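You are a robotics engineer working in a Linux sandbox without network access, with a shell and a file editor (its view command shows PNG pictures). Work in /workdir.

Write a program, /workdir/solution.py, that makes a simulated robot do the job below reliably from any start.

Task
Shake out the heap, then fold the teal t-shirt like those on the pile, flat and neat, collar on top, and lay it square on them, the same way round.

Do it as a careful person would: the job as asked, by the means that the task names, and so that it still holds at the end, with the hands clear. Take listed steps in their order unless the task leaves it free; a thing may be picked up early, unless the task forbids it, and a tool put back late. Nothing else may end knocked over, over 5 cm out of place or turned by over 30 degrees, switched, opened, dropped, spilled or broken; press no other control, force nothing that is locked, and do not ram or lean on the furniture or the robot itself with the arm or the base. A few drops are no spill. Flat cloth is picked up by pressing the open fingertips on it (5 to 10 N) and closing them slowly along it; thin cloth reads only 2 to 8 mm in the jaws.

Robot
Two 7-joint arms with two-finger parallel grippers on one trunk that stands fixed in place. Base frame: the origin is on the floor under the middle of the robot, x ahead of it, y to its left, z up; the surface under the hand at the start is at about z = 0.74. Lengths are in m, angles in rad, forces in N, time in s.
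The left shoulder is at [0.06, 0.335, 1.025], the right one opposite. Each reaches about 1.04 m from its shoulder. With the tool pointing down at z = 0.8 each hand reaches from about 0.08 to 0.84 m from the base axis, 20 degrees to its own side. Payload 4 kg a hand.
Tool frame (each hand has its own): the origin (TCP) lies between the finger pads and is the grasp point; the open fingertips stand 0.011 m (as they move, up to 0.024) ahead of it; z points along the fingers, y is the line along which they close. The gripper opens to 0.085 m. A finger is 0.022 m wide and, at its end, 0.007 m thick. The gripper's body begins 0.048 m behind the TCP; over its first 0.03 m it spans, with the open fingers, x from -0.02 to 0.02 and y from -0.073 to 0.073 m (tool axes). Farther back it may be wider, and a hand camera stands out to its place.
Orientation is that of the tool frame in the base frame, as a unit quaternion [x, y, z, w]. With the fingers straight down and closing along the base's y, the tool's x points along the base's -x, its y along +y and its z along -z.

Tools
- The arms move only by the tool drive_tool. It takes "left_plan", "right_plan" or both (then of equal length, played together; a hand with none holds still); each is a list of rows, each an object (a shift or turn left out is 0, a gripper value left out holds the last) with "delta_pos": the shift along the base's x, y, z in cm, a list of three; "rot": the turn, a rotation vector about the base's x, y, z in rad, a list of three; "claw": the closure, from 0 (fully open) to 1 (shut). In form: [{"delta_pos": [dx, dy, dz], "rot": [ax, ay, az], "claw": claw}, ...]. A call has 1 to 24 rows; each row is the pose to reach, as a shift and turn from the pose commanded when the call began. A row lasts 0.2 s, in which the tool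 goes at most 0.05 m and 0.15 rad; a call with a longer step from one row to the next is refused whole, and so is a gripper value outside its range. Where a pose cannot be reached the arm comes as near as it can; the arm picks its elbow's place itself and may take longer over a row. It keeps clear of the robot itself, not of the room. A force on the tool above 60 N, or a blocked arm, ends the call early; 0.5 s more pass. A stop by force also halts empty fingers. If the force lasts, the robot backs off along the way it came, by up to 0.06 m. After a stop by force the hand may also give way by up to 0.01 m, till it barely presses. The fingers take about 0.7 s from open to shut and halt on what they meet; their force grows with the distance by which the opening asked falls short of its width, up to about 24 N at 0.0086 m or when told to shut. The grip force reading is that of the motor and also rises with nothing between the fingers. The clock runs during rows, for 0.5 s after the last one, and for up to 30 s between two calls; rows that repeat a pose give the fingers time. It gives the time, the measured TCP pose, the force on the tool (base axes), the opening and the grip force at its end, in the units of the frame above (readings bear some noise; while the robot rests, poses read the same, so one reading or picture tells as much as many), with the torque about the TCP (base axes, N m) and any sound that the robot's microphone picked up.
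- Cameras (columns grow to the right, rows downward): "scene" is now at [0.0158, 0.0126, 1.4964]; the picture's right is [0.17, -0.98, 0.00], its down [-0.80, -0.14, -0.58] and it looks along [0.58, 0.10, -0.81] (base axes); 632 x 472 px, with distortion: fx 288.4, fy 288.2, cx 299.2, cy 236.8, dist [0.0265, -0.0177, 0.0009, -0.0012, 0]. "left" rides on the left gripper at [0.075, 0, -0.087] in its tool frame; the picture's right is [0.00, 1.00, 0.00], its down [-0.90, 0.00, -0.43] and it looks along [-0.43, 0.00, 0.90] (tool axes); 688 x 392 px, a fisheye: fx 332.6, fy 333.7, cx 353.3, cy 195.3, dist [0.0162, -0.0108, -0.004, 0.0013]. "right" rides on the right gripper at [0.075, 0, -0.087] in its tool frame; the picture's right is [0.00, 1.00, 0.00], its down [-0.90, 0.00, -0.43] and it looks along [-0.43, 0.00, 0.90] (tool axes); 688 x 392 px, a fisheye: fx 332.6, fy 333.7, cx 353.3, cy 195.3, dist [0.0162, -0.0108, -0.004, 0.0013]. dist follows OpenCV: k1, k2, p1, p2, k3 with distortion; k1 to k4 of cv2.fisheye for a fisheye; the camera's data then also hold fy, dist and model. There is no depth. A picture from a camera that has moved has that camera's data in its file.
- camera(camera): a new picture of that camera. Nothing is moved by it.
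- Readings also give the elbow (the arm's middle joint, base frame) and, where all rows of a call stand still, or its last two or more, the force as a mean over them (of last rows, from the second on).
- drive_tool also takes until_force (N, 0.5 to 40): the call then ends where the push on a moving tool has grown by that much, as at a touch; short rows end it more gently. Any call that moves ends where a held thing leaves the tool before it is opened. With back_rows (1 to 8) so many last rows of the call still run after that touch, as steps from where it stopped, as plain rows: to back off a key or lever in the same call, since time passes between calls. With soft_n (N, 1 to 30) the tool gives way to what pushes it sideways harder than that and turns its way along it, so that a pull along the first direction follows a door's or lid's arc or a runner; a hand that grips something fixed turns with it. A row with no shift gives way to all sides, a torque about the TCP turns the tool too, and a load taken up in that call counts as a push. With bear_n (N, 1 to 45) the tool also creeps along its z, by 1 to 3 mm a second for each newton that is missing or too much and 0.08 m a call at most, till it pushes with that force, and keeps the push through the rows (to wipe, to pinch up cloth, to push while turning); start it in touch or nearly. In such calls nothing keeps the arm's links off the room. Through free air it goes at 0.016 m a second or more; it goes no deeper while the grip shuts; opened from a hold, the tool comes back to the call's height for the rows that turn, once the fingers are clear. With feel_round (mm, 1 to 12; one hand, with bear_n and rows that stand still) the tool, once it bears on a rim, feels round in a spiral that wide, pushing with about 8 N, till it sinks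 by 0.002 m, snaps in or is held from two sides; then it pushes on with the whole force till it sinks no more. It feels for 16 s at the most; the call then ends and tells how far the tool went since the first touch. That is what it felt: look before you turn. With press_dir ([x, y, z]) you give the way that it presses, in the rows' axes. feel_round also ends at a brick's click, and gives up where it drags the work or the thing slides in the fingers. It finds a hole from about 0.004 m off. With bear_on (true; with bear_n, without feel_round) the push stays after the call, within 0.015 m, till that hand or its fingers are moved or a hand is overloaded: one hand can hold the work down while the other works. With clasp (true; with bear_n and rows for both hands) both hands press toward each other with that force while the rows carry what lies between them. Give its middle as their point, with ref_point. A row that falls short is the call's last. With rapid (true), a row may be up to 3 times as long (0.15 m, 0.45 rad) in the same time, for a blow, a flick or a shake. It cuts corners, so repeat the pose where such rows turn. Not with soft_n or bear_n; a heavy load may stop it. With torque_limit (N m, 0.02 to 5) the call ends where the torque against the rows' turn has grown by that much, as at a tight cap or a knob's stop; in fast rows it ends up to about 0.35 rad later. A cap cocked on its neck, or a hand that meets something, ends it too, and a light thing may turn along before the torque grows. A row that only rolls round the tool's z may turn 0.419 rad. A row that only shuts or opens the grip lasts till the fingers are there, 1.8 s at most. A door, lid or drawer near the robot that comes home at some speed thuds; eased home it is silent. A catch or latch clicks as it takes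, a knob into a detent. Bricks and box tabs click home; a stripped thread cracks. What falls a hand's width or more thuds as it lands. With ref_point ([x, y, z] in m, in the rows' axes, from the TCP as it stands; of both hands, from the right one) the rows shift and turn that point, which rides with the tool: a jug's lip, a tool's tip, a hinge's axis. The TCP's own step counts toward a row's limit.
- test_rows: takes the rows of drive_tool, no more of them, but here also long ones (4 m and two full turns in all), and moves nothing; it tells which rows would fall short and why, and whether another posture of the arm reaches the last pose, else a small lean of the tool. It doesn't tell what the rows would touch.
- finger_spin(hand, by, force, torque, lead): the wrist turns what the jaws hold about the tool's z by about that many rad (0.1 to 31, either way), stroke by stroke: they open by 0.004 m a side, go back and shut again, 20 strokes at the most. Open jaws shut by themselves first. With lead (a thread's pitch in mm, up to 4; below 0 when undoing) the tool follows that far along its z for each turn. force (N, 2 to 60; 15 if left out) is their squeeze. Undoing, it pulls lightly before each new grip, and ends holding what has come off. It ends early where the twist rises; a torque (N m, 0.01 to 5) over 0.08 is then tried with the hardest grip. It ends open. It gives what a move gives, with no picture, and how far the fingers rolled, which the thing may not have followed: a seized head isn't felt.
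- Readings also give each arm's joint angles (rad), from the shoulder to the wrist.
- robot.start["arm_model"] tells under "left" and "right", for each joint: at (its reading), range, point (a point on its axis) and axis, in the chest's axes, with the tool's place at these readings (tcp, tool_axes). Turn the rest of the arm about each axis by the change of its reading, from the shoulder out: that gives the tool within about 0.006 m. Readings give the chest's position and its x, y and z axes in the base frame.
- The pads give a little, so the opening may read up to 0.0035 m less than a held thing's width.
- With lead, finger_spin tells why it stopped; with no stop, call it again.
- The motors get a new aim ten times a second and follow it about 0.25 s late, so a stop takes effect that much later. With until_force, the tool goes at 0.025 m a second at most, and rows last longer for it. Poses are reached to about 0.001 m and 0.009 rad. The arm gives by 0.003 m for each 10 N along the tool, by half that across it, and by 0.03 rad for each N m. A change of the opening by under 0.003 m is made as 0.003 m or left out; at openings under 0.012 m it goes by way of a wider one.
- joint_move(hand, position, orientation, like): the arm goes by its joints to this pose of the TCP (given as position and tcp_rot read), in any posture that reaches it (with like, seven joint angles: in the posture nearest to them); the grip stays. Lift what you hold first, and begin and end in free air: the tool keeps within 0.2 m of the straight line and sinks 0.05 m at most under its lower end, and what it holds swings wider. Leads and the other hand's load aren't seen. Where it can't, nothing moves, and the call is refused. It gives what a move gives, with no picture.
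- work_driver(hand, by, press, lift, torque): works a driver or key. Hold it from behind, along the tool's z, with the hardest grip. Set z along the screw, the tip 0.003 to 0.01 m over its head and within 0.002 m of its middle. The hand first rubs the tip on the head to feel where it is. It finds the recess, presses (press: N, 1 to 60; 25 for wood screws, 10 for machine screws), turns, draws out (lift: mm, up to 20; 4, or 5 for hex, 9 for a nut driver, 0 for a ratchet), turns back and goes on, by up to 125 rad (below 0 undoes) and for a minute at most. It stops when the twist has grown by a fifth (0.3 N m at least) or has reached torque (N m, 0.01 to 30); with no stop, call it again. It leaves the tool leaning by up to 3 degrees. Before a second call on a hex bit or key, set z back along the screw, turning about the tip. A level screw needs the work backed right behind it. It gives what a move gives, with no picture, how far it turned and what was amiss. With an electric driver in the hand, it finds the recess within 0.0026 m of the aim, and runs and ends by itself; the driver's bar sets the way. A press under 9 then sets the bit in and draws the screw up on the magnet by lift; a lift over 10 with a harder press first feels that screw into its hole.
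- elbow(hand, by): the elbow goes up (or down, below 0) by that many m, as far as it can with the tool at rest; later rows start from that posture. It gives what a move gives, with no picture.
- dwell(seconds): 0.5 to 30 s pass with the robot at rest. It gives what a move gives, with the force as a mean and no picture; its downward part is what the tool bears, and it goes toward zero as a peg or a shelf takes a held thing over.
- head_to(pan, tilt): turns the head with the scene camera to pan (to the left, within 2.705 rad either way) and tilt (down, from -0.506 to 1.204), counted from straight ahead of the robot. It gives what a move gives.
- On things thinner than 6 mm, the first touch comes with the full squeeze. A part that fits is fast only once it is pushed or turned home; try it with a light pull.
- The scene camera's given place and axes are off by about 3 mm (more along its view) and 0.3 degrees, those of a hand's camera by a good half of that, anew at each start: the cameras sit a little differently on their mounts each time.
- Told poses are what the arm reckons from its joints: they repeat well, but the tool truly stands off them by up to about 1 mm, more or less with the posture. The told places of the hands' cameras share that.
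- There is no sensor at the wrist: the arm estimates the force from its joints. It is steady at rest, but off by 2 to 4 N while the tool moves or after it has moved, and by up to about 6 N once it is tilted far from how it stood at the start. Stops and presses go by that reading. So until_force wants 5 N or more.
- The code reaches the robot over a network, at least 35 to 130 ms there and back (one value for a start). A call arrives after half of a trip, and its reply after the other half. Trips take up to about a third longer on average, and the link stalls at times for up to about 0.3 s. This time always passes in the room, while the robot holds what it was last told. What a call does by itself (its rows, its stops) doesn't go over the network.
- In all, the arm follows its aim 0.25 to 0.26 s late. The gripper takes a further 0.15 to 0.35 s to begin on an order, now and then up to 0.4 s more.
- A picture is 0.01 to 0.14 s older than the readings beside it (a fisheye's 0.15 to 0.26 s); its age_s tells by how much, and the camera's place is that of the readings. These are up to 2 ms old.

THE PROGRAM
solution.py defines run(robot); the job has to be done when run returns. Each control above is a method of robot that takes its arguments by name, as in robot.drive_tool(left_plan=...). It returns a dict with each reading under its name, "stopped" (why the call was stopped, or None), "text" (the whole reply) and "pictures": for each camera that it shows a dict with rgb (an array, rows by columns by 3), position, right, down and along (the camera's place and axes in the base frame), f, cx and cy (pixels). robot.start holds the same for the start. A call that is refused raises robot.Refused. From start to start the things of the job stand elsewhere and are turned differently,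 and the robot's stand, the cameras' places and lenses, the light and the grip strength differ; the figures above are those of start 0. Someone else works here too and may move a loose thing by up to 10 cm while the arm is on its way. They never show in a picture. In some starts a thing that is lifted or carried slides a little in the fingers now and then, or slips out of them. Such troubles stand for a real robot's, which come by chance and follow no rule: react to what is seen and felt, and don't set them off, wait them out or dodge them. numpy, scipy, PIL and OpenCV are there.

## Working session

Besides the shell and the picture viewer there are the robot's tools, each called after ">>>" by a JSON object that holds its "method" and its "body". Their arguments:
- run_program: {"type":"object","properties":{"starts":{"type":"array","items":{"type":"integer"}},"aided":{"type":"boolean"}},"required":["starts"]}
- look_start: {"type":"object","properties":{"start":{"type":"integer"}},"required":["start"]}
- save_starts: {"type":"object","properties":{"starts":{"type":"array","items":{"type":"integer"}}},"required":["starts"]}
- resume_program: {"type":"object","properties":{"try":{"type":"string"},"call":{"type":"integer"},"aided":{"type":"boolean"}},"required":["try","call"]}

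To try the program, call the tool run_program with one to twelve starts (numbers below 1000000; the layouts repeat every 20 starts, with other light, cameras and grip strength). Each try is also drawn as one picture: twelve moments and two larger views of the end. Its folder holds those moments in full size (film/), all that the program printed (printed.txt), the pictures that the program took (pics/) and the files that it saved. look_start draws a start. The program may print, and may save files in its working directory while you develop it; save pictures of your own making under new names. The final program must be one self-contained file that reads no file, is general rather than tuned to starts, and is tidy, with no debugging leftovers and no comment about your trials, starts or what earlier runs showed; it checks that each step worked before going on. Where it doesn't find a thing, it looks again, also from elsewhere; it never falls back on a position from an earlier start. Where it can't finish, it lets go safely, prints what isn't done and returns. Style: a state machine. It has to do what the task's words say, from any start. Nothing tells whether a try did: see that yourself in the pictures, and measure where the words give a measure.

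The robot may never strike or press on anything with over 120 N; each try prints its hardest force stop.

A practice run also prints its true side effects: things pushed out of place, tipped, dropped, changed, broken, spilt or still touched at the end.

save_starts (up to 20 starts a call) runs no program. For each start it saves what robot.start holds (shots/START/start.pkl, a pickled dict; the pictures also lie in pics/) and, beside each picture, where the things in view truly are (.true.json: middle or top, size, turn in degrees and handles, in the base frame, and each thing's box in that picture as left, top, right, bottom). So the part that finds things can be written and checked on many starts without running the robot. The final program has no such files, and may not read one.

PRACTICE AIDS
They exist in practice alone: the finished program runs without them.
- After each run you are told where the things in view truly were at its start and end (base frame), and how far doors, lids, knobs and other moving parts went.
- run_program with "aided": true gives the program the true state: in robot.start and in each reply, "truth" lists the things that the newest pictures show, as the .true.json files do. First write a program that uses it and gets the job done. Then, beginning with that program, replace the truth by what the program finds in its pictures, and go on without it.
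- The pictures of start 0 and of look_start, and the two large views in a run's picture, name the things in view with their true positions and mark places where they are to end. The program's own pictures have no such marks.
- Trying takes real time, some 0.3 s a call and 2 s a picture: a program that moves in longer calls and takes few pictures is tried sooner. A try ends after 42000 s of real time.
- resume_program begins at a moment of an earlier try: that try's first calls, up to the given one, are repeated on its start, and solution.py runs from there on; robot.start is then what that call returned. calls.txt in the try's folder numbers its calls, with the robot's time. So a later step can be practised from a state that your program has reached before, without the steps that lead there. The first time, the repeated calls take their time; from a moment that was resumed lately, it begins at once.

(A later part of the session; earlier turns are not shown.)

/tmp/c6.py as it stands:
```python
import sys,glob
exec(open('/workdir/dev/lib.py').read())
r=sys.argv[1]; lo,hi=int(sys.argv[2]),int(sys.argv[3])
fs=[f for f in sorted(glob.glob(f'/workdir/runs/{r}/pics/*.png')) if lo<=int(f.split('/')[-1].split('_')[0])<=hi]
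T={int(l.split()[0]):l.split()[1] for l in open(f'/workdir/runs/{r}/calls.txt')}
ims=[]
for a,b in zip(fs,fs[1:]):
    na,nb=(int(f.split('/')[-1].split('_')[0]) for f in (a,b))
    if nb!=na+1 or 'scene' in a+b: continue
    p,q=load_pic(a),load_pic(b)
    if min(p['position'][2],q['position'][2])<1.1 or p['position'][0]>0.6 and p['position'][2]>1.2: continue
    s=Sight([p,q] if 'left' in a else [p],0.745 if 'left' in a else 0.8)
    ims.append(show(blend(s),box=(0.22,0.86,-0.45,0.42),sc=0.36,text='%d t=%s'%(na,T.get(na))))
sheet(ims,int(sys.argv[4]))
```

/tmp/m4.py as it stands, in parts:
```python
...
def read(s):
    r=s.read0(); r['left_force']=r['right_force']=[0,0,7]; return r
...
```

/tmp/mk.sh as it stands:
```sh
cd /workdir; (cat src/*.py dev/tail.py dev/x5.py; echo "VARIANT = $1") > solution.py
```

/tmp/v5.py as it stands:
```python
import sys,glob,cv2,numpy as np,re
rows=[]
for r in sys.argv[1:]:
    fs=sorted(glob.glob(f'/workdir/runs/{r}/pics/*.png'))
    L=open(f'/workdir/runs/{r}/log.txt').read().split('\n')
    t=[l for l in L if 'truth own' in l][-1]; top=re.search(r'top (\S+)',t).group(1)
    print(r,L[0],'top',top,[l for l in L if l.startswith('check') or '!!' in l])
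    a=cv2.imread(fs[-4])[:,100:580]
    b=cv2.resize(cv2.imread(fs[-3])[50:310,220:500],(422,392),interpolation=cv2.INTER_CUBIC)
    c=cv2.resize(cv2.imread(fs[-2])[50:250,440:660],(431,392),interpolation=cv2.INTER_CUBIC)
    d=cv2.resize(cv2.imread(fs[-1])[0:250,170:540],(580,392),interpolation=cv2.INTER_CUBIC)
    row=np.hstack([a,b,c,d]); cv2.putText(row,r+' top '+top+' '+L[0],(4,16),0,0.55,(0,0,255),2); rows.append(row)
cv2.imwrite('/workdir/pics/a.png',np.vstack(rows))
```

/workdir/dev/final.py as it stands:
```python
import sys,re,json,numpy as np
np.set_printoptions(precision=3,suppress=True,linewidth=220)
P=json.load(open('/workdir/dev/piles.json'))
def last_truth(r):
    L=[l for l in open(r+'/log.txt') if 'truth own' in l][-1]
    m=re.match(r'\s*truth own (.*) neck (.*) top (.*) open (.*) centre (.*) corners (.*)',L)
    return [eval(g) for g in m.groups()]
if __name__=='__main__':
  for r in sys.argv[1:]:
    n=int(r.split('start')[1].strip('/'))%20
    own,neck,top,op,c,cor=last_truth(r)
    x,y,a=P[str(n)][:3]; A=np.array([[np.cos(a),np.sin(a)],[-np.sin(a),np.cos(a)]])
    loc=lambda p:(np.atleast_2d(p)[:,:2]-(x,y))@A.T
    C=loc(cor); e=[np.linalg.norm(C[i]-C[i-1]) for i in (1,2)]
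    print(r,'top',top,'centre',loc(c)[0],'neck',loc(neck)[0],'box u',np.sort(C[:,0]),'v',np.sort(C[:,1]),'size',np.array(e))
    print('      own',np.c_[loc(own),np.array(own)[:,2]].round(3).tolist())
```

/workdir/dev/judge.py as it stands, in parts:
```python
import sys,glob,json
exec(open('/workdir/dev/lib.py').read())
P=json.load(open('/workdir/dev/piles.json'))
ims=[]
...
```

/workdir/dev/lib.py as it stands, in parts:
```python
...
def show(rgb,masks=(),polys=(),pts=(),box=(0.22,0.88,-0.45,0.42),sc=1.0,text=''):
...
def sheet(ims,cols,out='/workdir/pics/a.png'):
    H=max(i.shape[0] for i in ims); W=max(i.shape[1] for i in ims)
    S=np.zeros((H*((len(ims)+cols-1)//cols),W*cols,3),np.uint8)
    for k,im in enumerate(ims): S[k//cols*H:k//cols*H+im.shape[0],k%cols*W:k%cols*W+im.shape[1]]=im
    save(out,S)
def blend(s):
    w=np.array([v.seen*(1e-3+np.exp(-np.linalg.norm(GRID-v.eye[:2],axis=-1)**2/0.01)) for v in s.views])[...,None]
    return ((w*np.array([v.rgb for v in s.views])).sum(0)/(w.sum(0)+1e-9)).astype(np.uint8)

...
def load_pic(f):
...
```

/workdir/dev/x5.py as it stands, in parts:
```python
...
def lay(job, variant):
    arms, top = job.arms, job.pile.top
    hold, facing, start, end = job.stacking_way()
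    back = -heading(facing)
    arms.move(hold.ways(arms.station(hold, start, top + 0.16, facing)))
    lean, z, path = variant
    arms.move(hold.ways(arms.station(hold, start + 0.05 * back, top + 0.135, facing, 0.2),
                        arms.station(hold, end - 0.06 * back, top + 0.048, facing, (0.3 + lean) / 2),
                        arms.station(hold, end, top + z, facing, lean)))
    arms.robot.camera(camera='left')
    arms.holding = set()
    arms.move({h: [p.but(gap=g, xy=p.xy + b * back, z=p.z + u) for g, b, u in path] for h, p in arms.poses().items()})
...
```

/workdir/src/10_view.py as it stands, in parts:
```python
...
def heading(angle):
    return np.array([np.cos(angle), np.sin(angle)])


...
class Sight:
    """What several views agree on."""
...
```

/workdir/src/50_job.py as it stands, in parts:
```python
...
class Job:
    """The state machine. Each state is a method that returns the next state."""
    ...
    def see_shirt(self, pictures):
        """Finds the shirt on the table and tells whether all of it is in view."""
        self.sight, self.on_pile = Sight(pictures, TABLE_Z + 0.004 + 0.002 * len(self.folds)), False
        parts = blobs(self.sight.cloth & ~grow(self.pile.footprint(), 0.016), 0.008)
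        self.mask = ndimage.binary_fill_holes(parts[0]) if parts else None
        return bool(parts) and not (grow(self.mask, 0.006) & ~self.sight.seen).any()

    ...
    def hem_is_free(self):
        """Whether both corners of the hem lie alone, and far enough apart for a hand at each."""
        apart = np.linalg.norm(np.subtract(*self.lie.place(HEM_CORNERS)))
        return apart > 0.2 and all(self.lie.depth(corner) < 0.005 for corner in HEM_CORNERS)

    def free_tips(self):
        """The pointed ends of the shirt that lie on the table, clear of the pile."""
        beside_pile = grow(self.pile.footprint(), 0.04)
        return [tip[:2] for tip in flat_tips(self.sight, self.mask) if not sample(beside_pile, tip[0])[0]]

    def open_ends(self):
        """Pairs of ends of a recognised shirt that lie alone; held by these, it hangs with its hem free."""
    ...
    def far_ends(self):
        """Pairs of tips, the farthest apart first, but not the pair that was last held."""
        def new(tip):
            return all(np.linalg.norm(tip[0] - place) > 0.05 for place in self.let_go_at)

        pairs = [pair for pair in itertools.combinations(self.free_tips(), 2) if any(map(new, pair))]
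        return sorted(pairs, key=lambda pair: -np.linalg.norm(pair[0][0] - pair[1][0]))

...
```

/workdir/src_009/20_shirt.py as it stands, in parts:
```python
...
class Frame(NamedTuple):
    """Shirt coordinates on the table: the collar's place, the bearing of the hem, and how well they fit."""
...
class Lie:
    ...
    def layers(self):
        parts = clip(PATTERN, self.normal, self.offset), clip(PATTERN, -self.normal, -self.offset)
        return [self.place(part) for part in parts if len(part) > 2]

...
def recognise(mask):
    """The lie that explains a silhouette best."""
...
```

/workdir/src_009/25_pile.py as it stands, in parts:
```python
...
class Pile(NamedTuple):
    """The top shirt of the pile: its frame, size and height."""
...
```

```bash
cd /workdir; python /tmp/v5.py 015_start205 016_start205 017_start205 018_start205
```

```text
015_start205 variant 0 top 0.816 ['check State.DONE']
016_start205 variant (0.3, 0.02, [(0.03, 0.012, 0.002), (0.03, 0.012, 0.002), (0.03, 0.045, 0.008), (0.03, 0.05, 0.05)]) top 0.815 ['check State.DRAW_OUT']
017_start205 variant (0.7, 0.02, [(0.03, 0.0, 0.0), (0.03, 0.03, 0.012), (0.03, 0.04, 0.05)]) top 0.827 ['   !! stopped stopped in row 7 (right hand): the arm was blocked (upper arm on something outside); the commanded pose is now the measured one', '   !! the right upper arm leant on something, up to 86 N']Traceback (most recent call last):
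  File "/tmp/v5.py", line 8, in <module>
    a=cv2.imread(fs[-4])[:,100:580]
                 ~~^^^^
IndexError: list index out of range
```

View /workdir/pics/a.png

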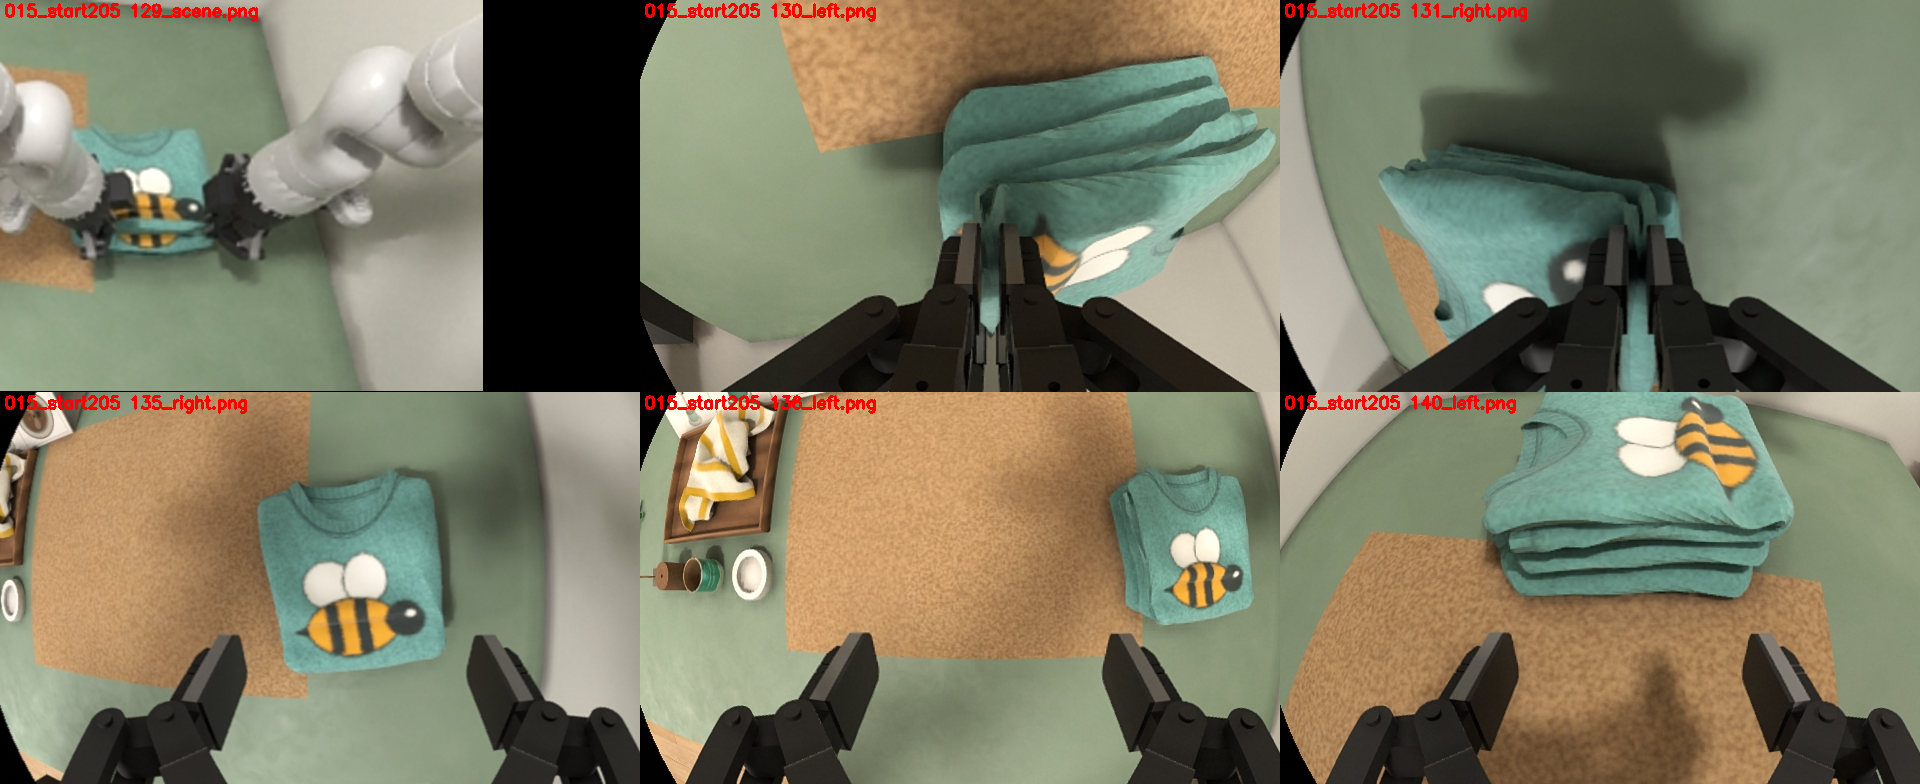

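```bash
cd /workdir; python /tmp/v5.py 015_start205 016_start205 018_start205; grep -v truth runs/017_start205/log.txt | cut -c1-250 | head
```

```text
015_start205 variant 0 top 0.816 ['check State.DONE']
016_start205 variant (0.3, 0.02, [(0.03, 0.012, 0.002), (0.03, 0.012, 0.002), (0.03, 0.045, 0.008), (0.03, 0.05, 0.05)]) top 0.815 ['check State.DRAW_OUT']
018_start205 variant (0.3, 0.032, [(0.03, 0.012, 0.002), (0.03, 0.012, 0.002), (0.03, 0.04, 0.008), (0.03, 0.05, 0.05)]) top 0.814 ['check State.DRAW_OUT']
variant (0.7, 0.02, [(0.03, 0.0, 0.0), (0.03, 0.03, 0.012), (0.03, 0.04, 0.05)])
#1 lay/drive t=193.8 L p[ 0.704 -0.159  0.959] F[1. 1. 0.] o0.0065 g16 ey0.14 j7 -2.1 R p[ 0.721 -0.294  0.962] F[ 0.  2. -3.] o0.0065 g19 ey-0.27 j7 -1.3 real 13
#2 lay/drive t=197.9 L p[ 0.509 -0.182  0.814] F[0. 1. 1.] o0.0060 g15 ey0.07 j7 -1.8 R p[ 0.529 -0.311  0.83 ] F[ 1. -1. -0.] o0.0065 g18 ey-0.43 j7 -1.1 real 64
   !! stopped stopped in row 7 (right hand): the arm was blocked (upper arm on something outside); the commanded pose is now the measured one
   !! the right upper arm leant on something, up to 86 N
Traceback (most recent call last):
  File "solution.py", line 1372, in run
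    lay(job, VARIANT)
    ~~~^^^^^^^^^^^^^^
  File "solution.py", line 1361, in lay
```

View /workdir/pics/a.png

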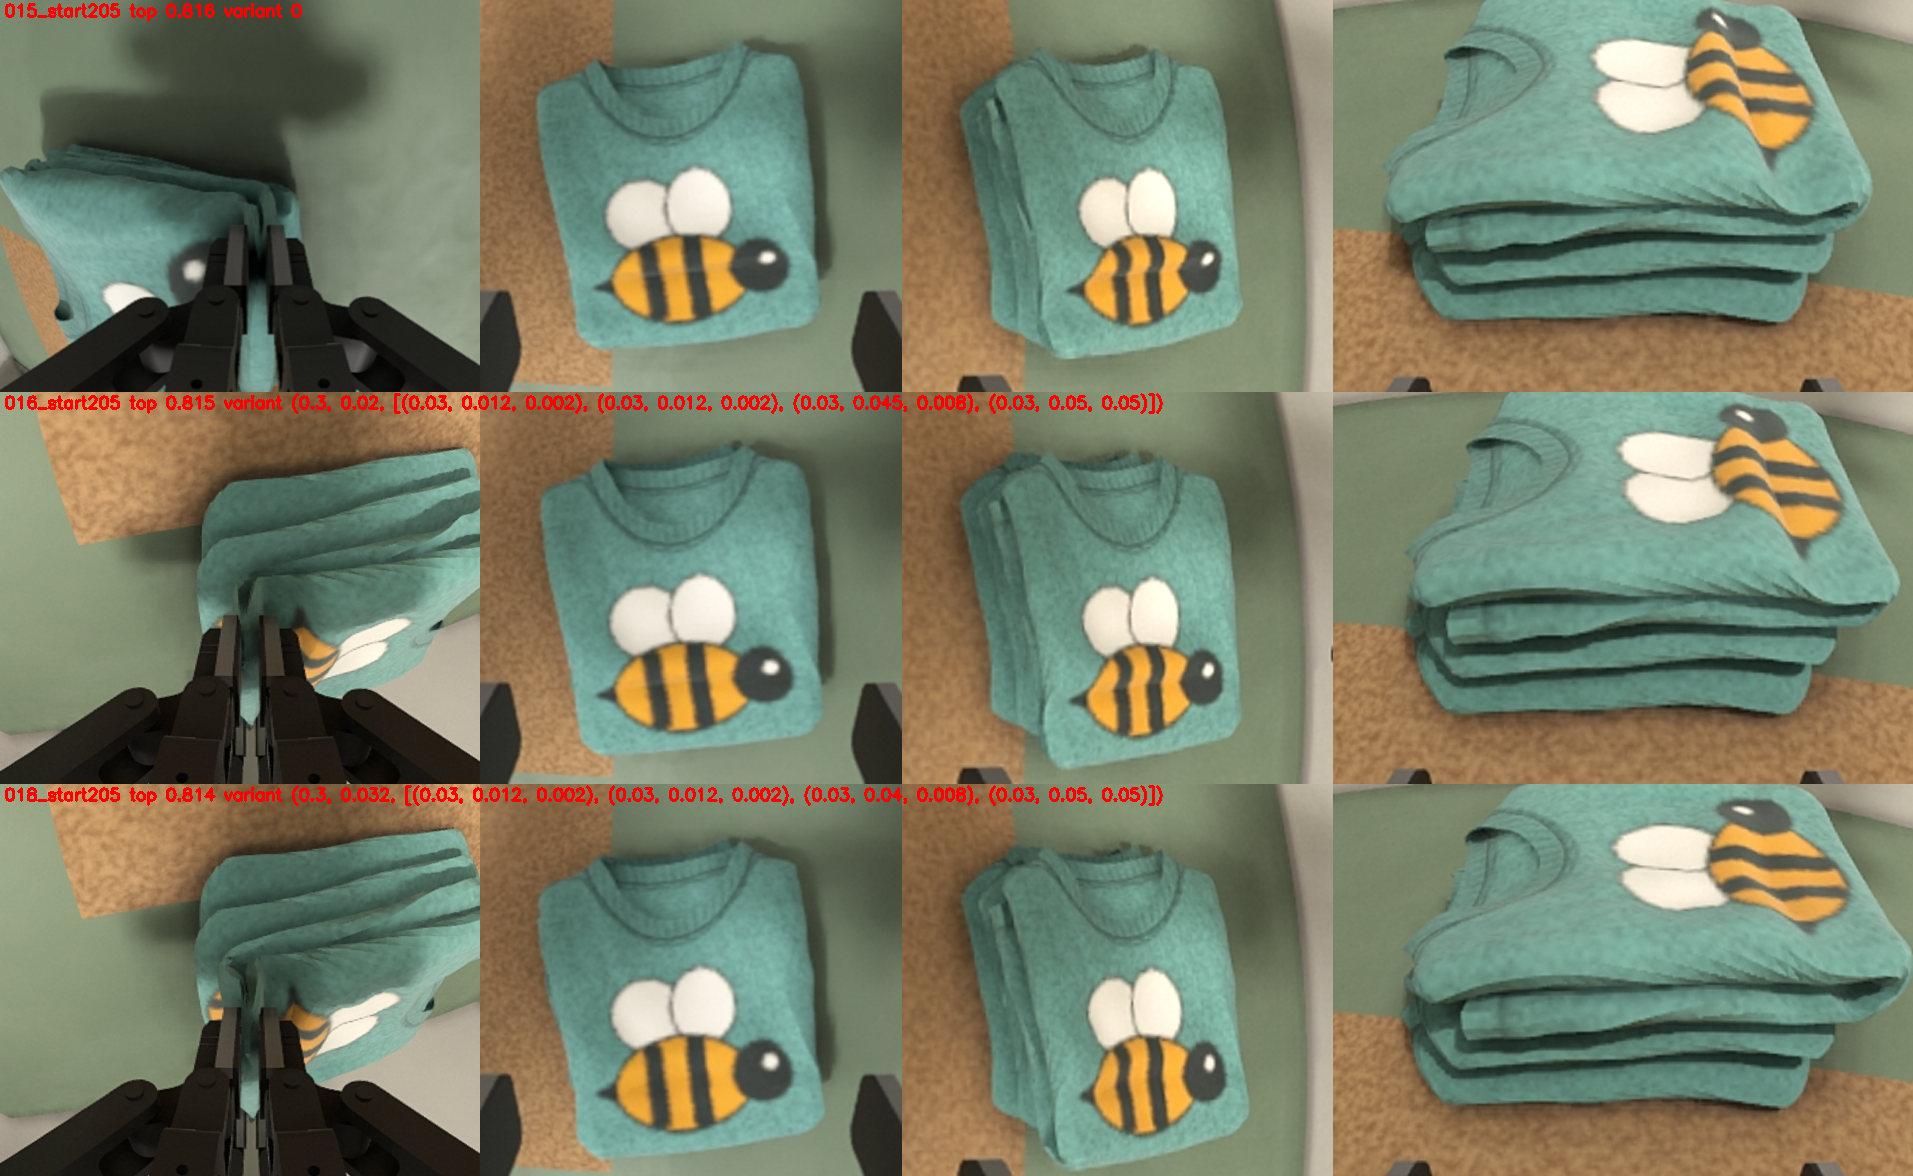

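```bash
cd /workdir && python - <<'E'
s=open('dev/x5.py').read()
s=s.replace("    lean, z, path = variant\n","    lean, z, path, short, z2 = variant; end = end - short * back\n").replace("top + 0.048","top + z2")
open('dev/x5.py','w').write(s)
E
bash /tmp/mk.sh "(0.3, 0.034, [(0.03, 0.0, 0.0), (0.03, 0.012, 0.02), (0.03, 0.02, 0.05)], 0.002, 0.055)"
```

```text
(no output)
```

>>> {"method": "resume_program", "body": {"try": "014_start205", "call": 102, "aided": true}}

```text
start 205: the program ran to its end; ended at 211 s after 11 calls; force stops 0; side effects: none; picture: runs/019_start205/film.png
truly, at the start (base frame, m): teal t-shirt middle [0.549, 0.041, 0.774], its own corners (two of the hem, then the upper outer ends) [[0.645, 0.072, 0.743], [0.553, 0.076, 0.741], [0.48, 0.113, 0.744], [0.583, -0.054, 0.741]], the middle of its top edge [0.454, 0.001, 0.751], 23% lying open; folded teal t-shirt middle [0.608, -0.243, 0.77], turned -82.0 degrees; folded teal t-shirt middle [0.613, -0.234, 0.75], turned -85.0 degrees; pot saucer middle [0.567, 0.37, 0.749], turned -90.0 degrees; can pot middle [0.567, 0.47, 0.767], turned -90.0 degrees; coir block middle [0.567, 0.555, 0.772], turned -90.0 degrees; tea towel middle [0.741, 0.455, 0.767], its own corners [[0.645, 0.532, 0.755], [0.723, 0.523, 0.766], [0.829, 0.349, 0.755], [0.7, 0.516, 0.791]], 19% lying open; bee pick middle [0.567, 0.625, 0.794], turned -90.0 degrees
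truly, at the end (base frame, m): teal t-shirt middle [0.592, -0.247, 0.793], its own corners (two of the hem, then the upper outer ends) [[0.663, -0.188, 0.787], [0.68, -0.279, 0.789], [0.614, -0.205, 0.792], [0.642, -0.28, 0.8]], the middle of its top edge [0.693, -0.234, 0.782], 28% lying open; folded teal t-shirt middle [0.608, -0.243, 0.77], turned -82.0 degrees; folded teal t-shirt middle [0.613, -0.234, 0.75], turned -85.0 degrees
```

```bash
bash /tmp/mk.sh "(0.3, 0.044, [(0.03, 0.0, 0.0), (0.03, 0.012, 0.02), (0.03, 0.02, 0.05)], 0.004, 0.06)"
```

```text
(no output)
```

>>> {"method": "resume_program", "body": {"try": "014_start205", "call": 102, "aided": true}}

```text
start 205: the program ran to its end; ended at 212 s after 11 calls; force stops 0; side effects: none; picture: runs/020_start205/film.png
truly, at the start (base frame, m): teal t-shirt middle [0.549, 0.041, 0.774], its own corners (two of the hem, then the upper outer ends) [[0.645, 0.072, 0.743], [0.553, 0.076, 0.741], [0.48, 0.113, 0.744], [0.583, -0.054, 0.741]], the middle of its top edge [0.454, 0.001, 0.751], 23% lying open; folded teal t-shirt middle [0.608, -0.243, 0.77], turned -82.0 degrees; folded teal t-shirt middle [0.613, -0.234, 0.75], turned -85.0 degrees; pot saucer middle [0.567, 0.37, 0.749], turned -90.0 degrees; can pot middle [0.567, 0.47, 0.767], turned -90.0 degrees; coir block middle [0.567, 0.555, 0.772], turned -90.0 degrees; tea towel middle [0.741, 0.455, 0.767], its own corners [[0.645, 0.532, 0.755], [0.723, 0.523, 0.766], [0.829, 0.349, 0.755], [0.7, 0.516, 0.791]], 19% lying open; bee pick middle [0.567, 0.625, 0.794], turned -90.0 degrees
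truly, at the end (base frame, m): teal t-shirt middle [0.59, -0.249, 0.794], its own corners (two of the hem, then the upper outer ends) [[0.66, -0.189, 0.786], [0.678, -0.281, 0.791], [0.612, -0.205, 0.789], [0.641, -0.281, 0.8]], the middle of its top edge [0.693, -0.236, 0.782], 28% lying open; folded teal t-shirt middle [0.608, -0.243, 0.77], turned -82.0 degrees; folded teal t-shirt middle [0.613, -0.234, 0.75], turned -85.0 degrees
```

```bash
bash /tmp/mk.sh "(0.3, 0.036, [(0.03, 0.012, 0.0), (0.03, 0.012, 0.0), (0.03, 0.035, 0.008), (0.03, 0.04, 0.05)], 0.012, 0.055)"
```

```text
(no output)
```

>>> {"method": "resume_program", "body": {"try": "014_start205", "call": 102, "aided": true}}

```text
start 205: the program ran to its end; ended at 213 s after 11 calls; force stops 0; side effects: none; picture: runs/021_start205/film.png
truly, at the start (base frame, m): teal t-shirt middle [0.549, 0.041, 0.774], its own corners (two of the hem, then the upper outer ends) [[0.645, 0.072, 0.743], [0.553, 0.076, 0.741], [0.48, 0.113, 0.744], [0.583, -0.054, 0.741]], the middle of its top edge [0.454, 0.001, 0.751], 23% lying open; folded teal t-shirt middle [0.608, -0.243, 0.77], turned -82.0 degrees; folded teal t-shirt middle [0.613, -0.234, 0.75], turned -85.0 degrees; pot saucer middle [0.567, 0.37, 0.749], turned -90.0 degrees; can pot middle [0.567, 0.47, 0.767], turned -90.0 degrees; coir block middle [0.567, 0.555, 0.772], turned -90.0 degrees; tea towel middle [0.741, 0.455, 0.767], its own corners [[0.645, 0.532, 0.755], [0.723, 0.523, 0.766], [0.829, 0.349, 0.755], [0.7, 0.516, 0.791]], 19% lying open; bee pick middle [0.567, 0.625, 0.794], turned -90.0 degrees
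truly, at the end (base frame, m): teal t-shirt middle [0.595, -0.248, 0.793], its own corners (two of the hem, then the upper outer ends) [[0.665, -0.191, 0.787], [0.681, -0.283, 0.789], [0.618, -0.206, 0.789], [0.645, -0.281, 0.8]], the middle of its top edge [0.696, -0.238, 0.782], 28% lying open; folded teal t-shirt middle [0.608, -0.243, 0.77], turned -82.0 degrees; folded teal t-shirt middle [0.613, -0.234, 0.75], turned -85.0 degrees
```

```bash
cd /workdir; python /tmp/v5.py 019_start205 020_start205 021_start205; python dev/final.py runs/01[5689]_start205 runs/02[01]_start205 | grep -v own
```

```text
019_start205 variant (0.3, 0.034, [(0.03, 0.0, 0.0), (0.03, 0.012, 0.02), (0.03, 0.02, 0.05)], 0.002, 0.055) top 0.817 ['check State.DONE']
020_start205 variant (0.3, 0.044, [(0.03, 0.0, 0.0), (0.03, 0.012, 0.02), (0.03, 0.02, 0.05)], 0.004, 0.06) top 0.819 ['check State.DONE']
021_start205 variant (0.3, 0.036, [(0.03, 0.012, 0.0), (0.03, 0.012, 0.0), (0.03, 0.035, 0.008), (0.03, 0.04, 0.05)], 0.012, 0.055) top 0.816 ['check State.DONE']
runs/015_start205 top 0.816 centre [-0.012 -0.003] neck [ 0.086 -0.005] box u [-0.097 -0.096  0.076  0.081] v [-0.084 -0.078  0.069  0.081] size [0.147 0.173]
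runs/016_start205 top 0.815 centre [-0.022 -0.004] neck [ 0.076 -0.007] box u [-0.109 -0.102  0.064  0.072] v [-0.087 -0.078  0.074  0.078] size [0.152 0.173]
runs/018_start205 top 0.814 centre [-0.025 -0.003] neck [ 0.077 -0.007] box u [-0.111 -0.111  0.063  0.071] v [-0.088 -0.079  0.069  0.079] size [0.148 0.175]
runs/019_start205 top 0.817 centre [-0.016 -0.002] neck [ 0.085 -0.003] box u [-0.103 -0.101  0.074  0.077] v [-0.085 -0.08   0.068  0.082] size [0.148 0.175]
runs/020_start205 top 0.819 centre [-0.019 -0.003] neck [ 0.085 -0.005] box u [-0.105 -0.102  0.07   0.077] v [-0.088 -0.082  0.066  0.08 ] size [0.148 0.173]
runs/021_start205 top 0.816 centre [-0.014 -0.003] neck [ 0.088 -0.007] box u [-0.1   -0.099  0.073  0.082] v [-0.088 -0.08   0.069  0.078] size [0.148 0.174]
```

View /workdir/pics/a.png

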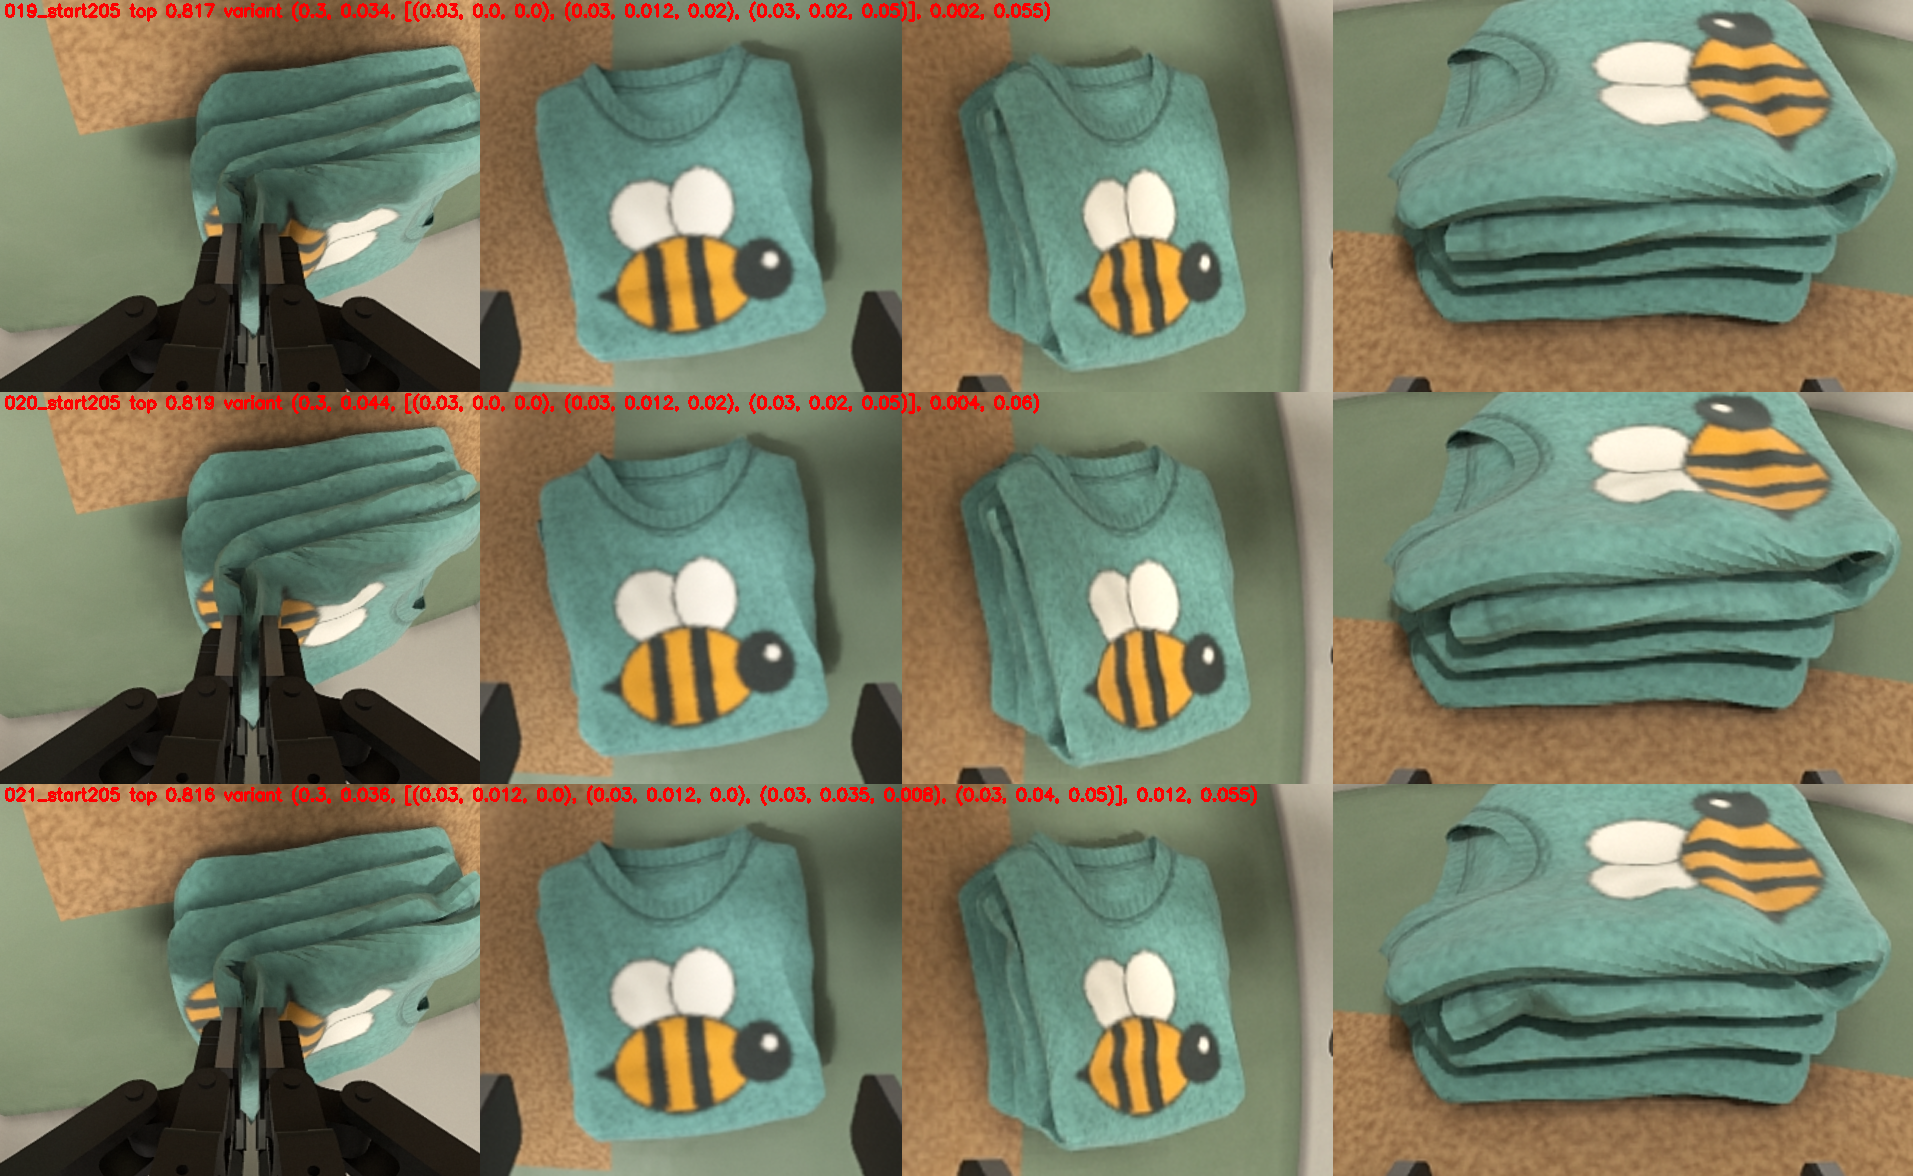

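```bash
cd /workdir && python /tmp/c6.py 014_start211 135 900 8
```

```text
(no output)
```

View /workdir/pics/a.png

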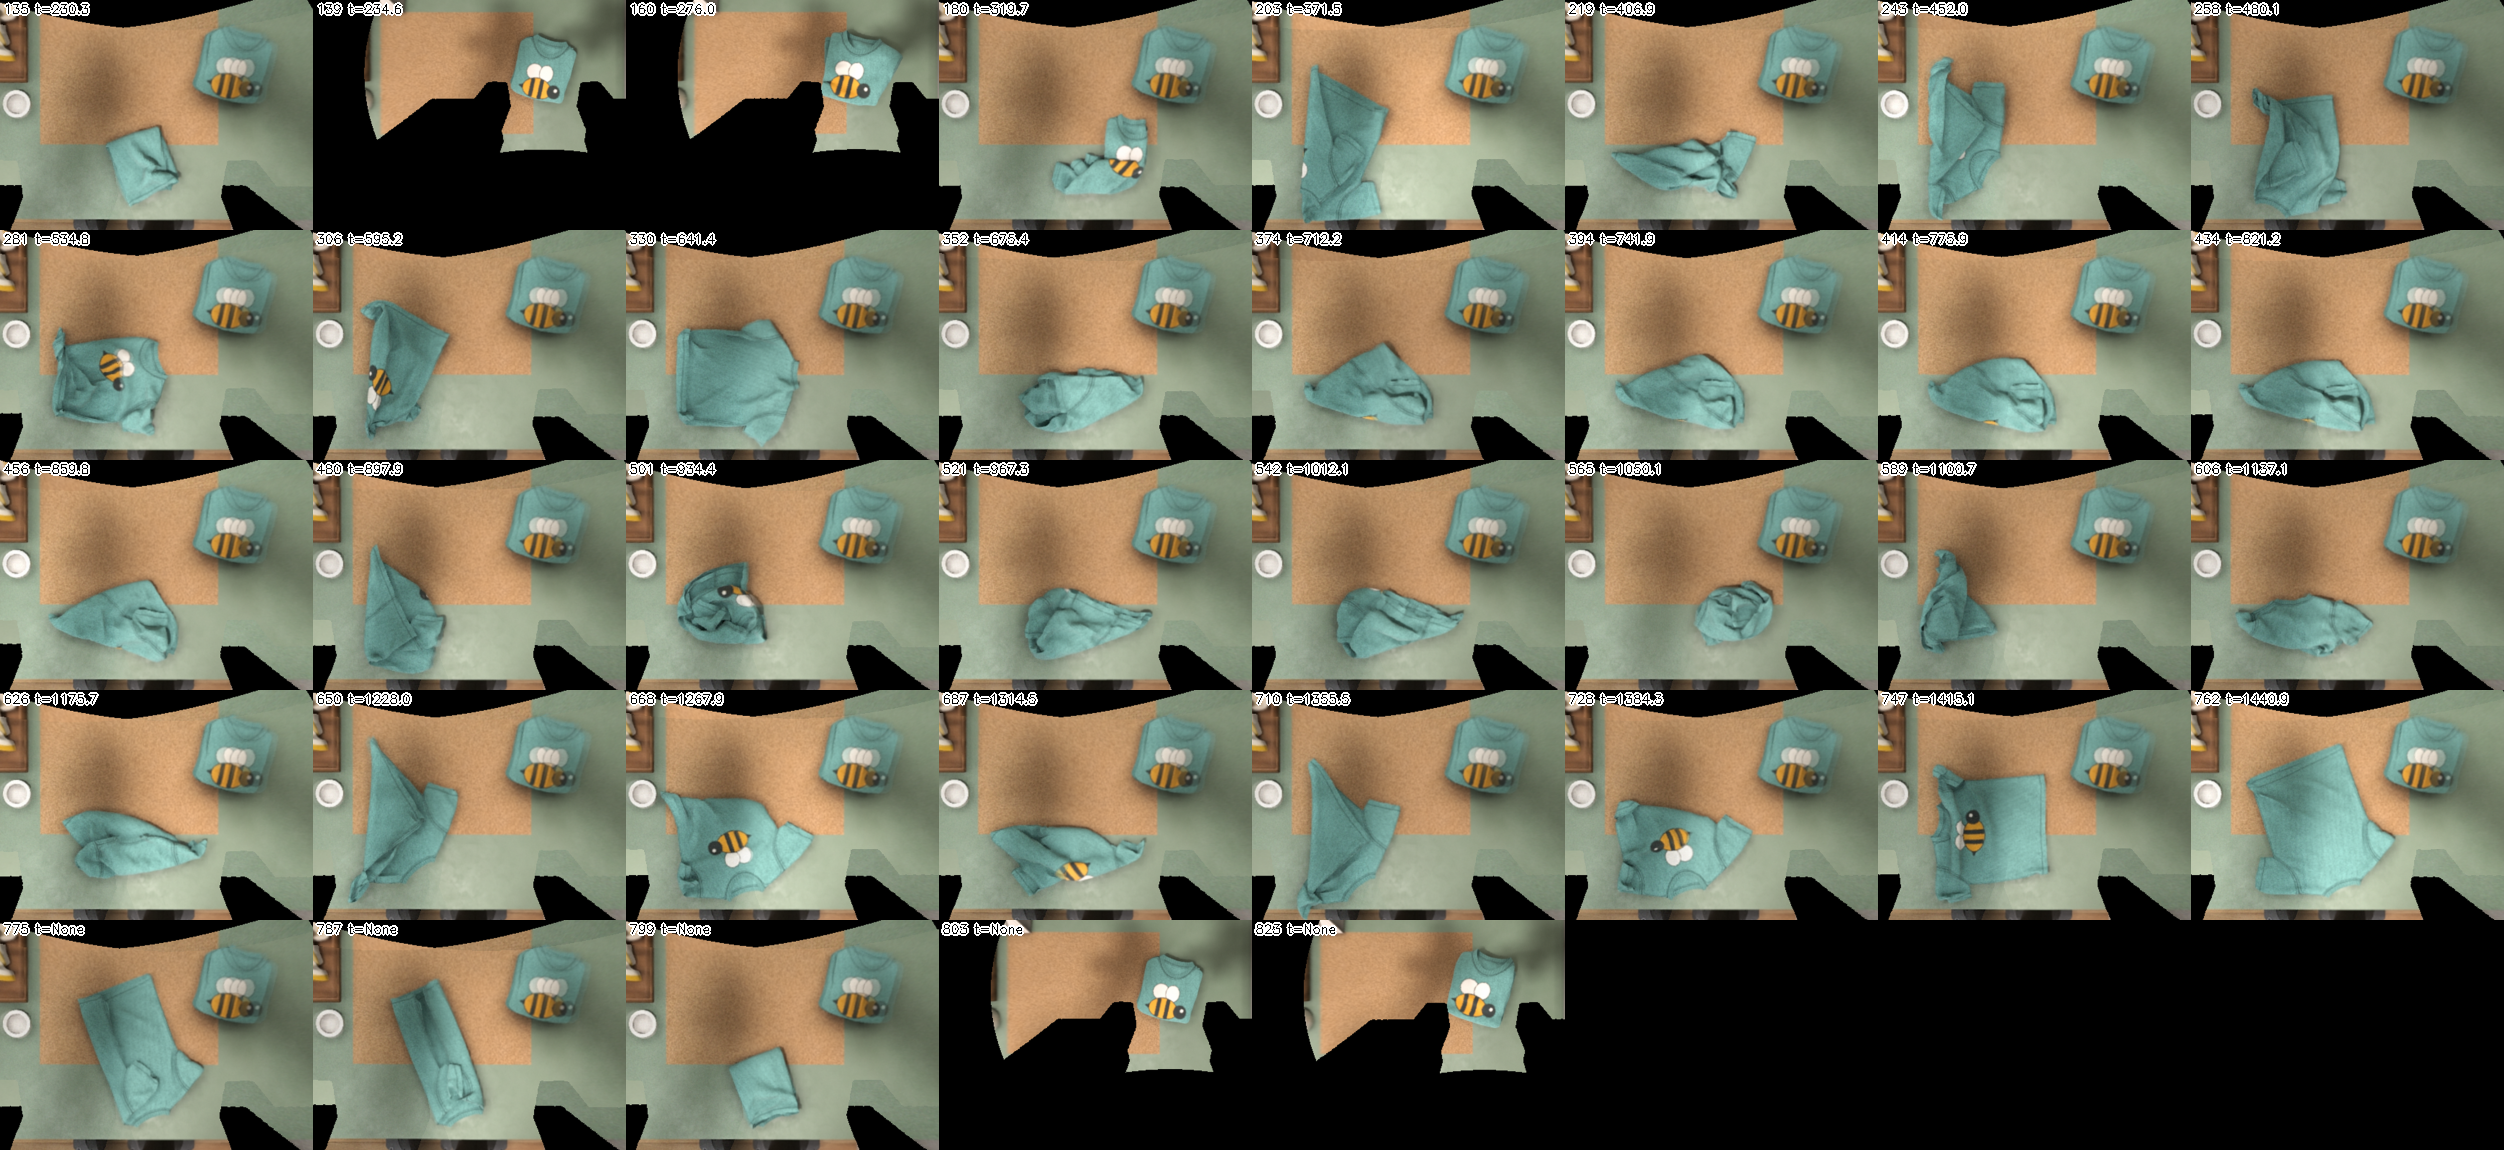

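```bash
cd /workdir && cat > /tmp/r7.py <<'E'
import sys,glob,json
exec(open('/workdir/dev/lib.py').read())
P=json.load(open('/workdir/dev/piles.json'))
r='014_start211'
x,y,a=P['11']; pile=Pile(Frame(np.array([x,y])+0.094*heading(a),a+np.pi),0.168,0.188,0.781)
fs=sorted(glob.glob(f'/workdir/runs/{r}/pics/*.png')); N=[int(f.split('/')[-1].split('_')[0]) for f in fs]
looks=[180,203,219,243,258,281,306,330,352,374,394,414,434,456,480,501,521,542,565,589,606,626,650,668,687,710,728,747,762]
ims=[]
for n,m in zip(looks,looks[1:]):
    between=[(k,f.split('_')[-1][0]) for k,f in zip(N,fs) if n+1<k<m]
    job=Job.__new__(Job); job.pile=pile; job.folds={}; job.let_go_at=[]
    pics=[load_pic(fs[N.index(n)]),load_pic(fs[N.index(n+1)])]
    job.see_shirt(pics); job.lie=recognise(job.mask)
    ok=job.lie.match>=0.85
    t='%d m%.2f hem %s open %d'%(n,job.lie.match,ok and job.hem_is_free(),len(job.open_ends()) if ok else -1)
    if len(between)>=3:
        job.see_shirt(pics+[load_pic(fs[N.index(k)]) for k,_ in between[:2]])
    tips=job.free_tips(); pr=job.far_ends()
    t+='\ntips %d far %.2f'%(len(tips),np.linalg.norm(pr[0][0][0]-pr[0][1][0]) if pr else 0)
    print(t.replace('\n',' '),between,m-n)
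    ims.append(show(blend(Sight(pics,0.745)),polys=job.lie.layers() if ok else (),pts=[t_[0] for t_ in tips],box=(0.2,0.72,-0.25,0.36),sc=0.45,text=t))
sheet(ims,7)
E
python /tmp/r7.py
```

```text
180 m0.58 hem False open -1 tips 5 far 0.27 [(183, 'l'), (184, 'r'), (186, 'l')] 23
203 m0.93 hem False open 3 tips 2 far 0.24 [(208, 'l')] 16
219 m0.69 hem False open -1 tips 2 far 0.40 [(222, 'l'), (223, 'r'), (225, 'l')] 24
243 m0.89 hem True open 3 tips 3 far 0.16 [(246, 'l')] 15
258 m0.84 hem False open -1 tips 2 far 0.22 [(261, 'l'), (262, 'r'), (265, 'l')] 23
281 m0.84 hem False open -1 tips 4 far 0.35 [(284, 'l'), (285, 'r'), (288, 'l')] 25
306 m0.82 hem False open -1 tips 3 far 0.25 [(309, 'l'), (310, 'r'), (313, 'l')] 24
330 m0.85 hem False open -1 tips 3 far 0.20 [(333, 'l'), (334, 'r'), (337, 'l')] 22
352 m0.71 hem False open -1 tips 2 far 0.34 [(355, 'l'), (356, 'r'), (358, 'l')] 22
374 m0.76 hem False open -1 tips 1 far 0.00 [(377, 'l'), (378, 'r'), (382, 'l')] 20
394 m0.75 hem False open -1 tips 1 far 0.00 [(398, 'l'), (399, 'r'), (402, 'l')] 20
414 m0.77 hem False open -1 tips 1 far 0.00 [(417, 'l'), (418, 'r'), (422, 'l')] 20
434 m0.76 hem False open -1 tips 1 far 0.00 [(438, 'l'), (439, 'r'), (442, 'l')] 22
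456 m0.74 hem False open -1 tips 2 far 0.30 [(459, 'l'), (460, 'r'), (463, 'l')] 24
480 m0.74 hem False open -1 tips 0 far 0.00 [(483, 'l'), (484, 'r'), (487, 'l')] 21
501 m0.63 hem False open -1 tips 1 far 0.00 [(505, 'l'), (506, 'r'), (509, 'r')] 20
521 m0.71 hem False open -1 tips 1 far 0.00 [(525, 'l'), (526, 'r'), (530, 'r')] 21
542 m0.70 hem False open -1 tips 0 far 0.00 [(546, 'l'), (547, 'r'), (551, 'r')] 23
565 m0.46 hem False open -1 tips 2 far 0.21 [(569, 'l'), (570, 'r'), (573, 'l')] 24
589 m0.52 hem False open -1 tips 2 far 0.05 [(592, 'l'), (593, 'r'), (596, 'l')] 17
606 m0.70 hem False open -1 tips 2 far 0.08 [(609, 'l'), (610, 'r'), (613, 'r')] 20
626 m0.75 hem False open -1 tips 4 far 0.40 [(630, 'l'), (631, 'r'), (633, 'l')] 24
650 m0.85 hem False open 1 tips 3 far 0.28 [(653, 'l')] 18
668 m0.89 hem False open 0 tips 2 far 0.08 [(671, 'l'), (672, 'r'), (675, 'r')] 19
687 m0.74 hem False open -1 tips 3 far 0.37 [(691, 'l'), (692, 'r'), (694, 'l')] 23
710 m0.86 hem False open 1 tips 3 far 0.28 [(713, 'l')] 18
728 m0.90 hem False open 1 tips 2 far 0.08 [(731, 'l')] 19
747 m0.91 hem True open 3 tips 2 far 0.36 [(751, 'l')] 15
```

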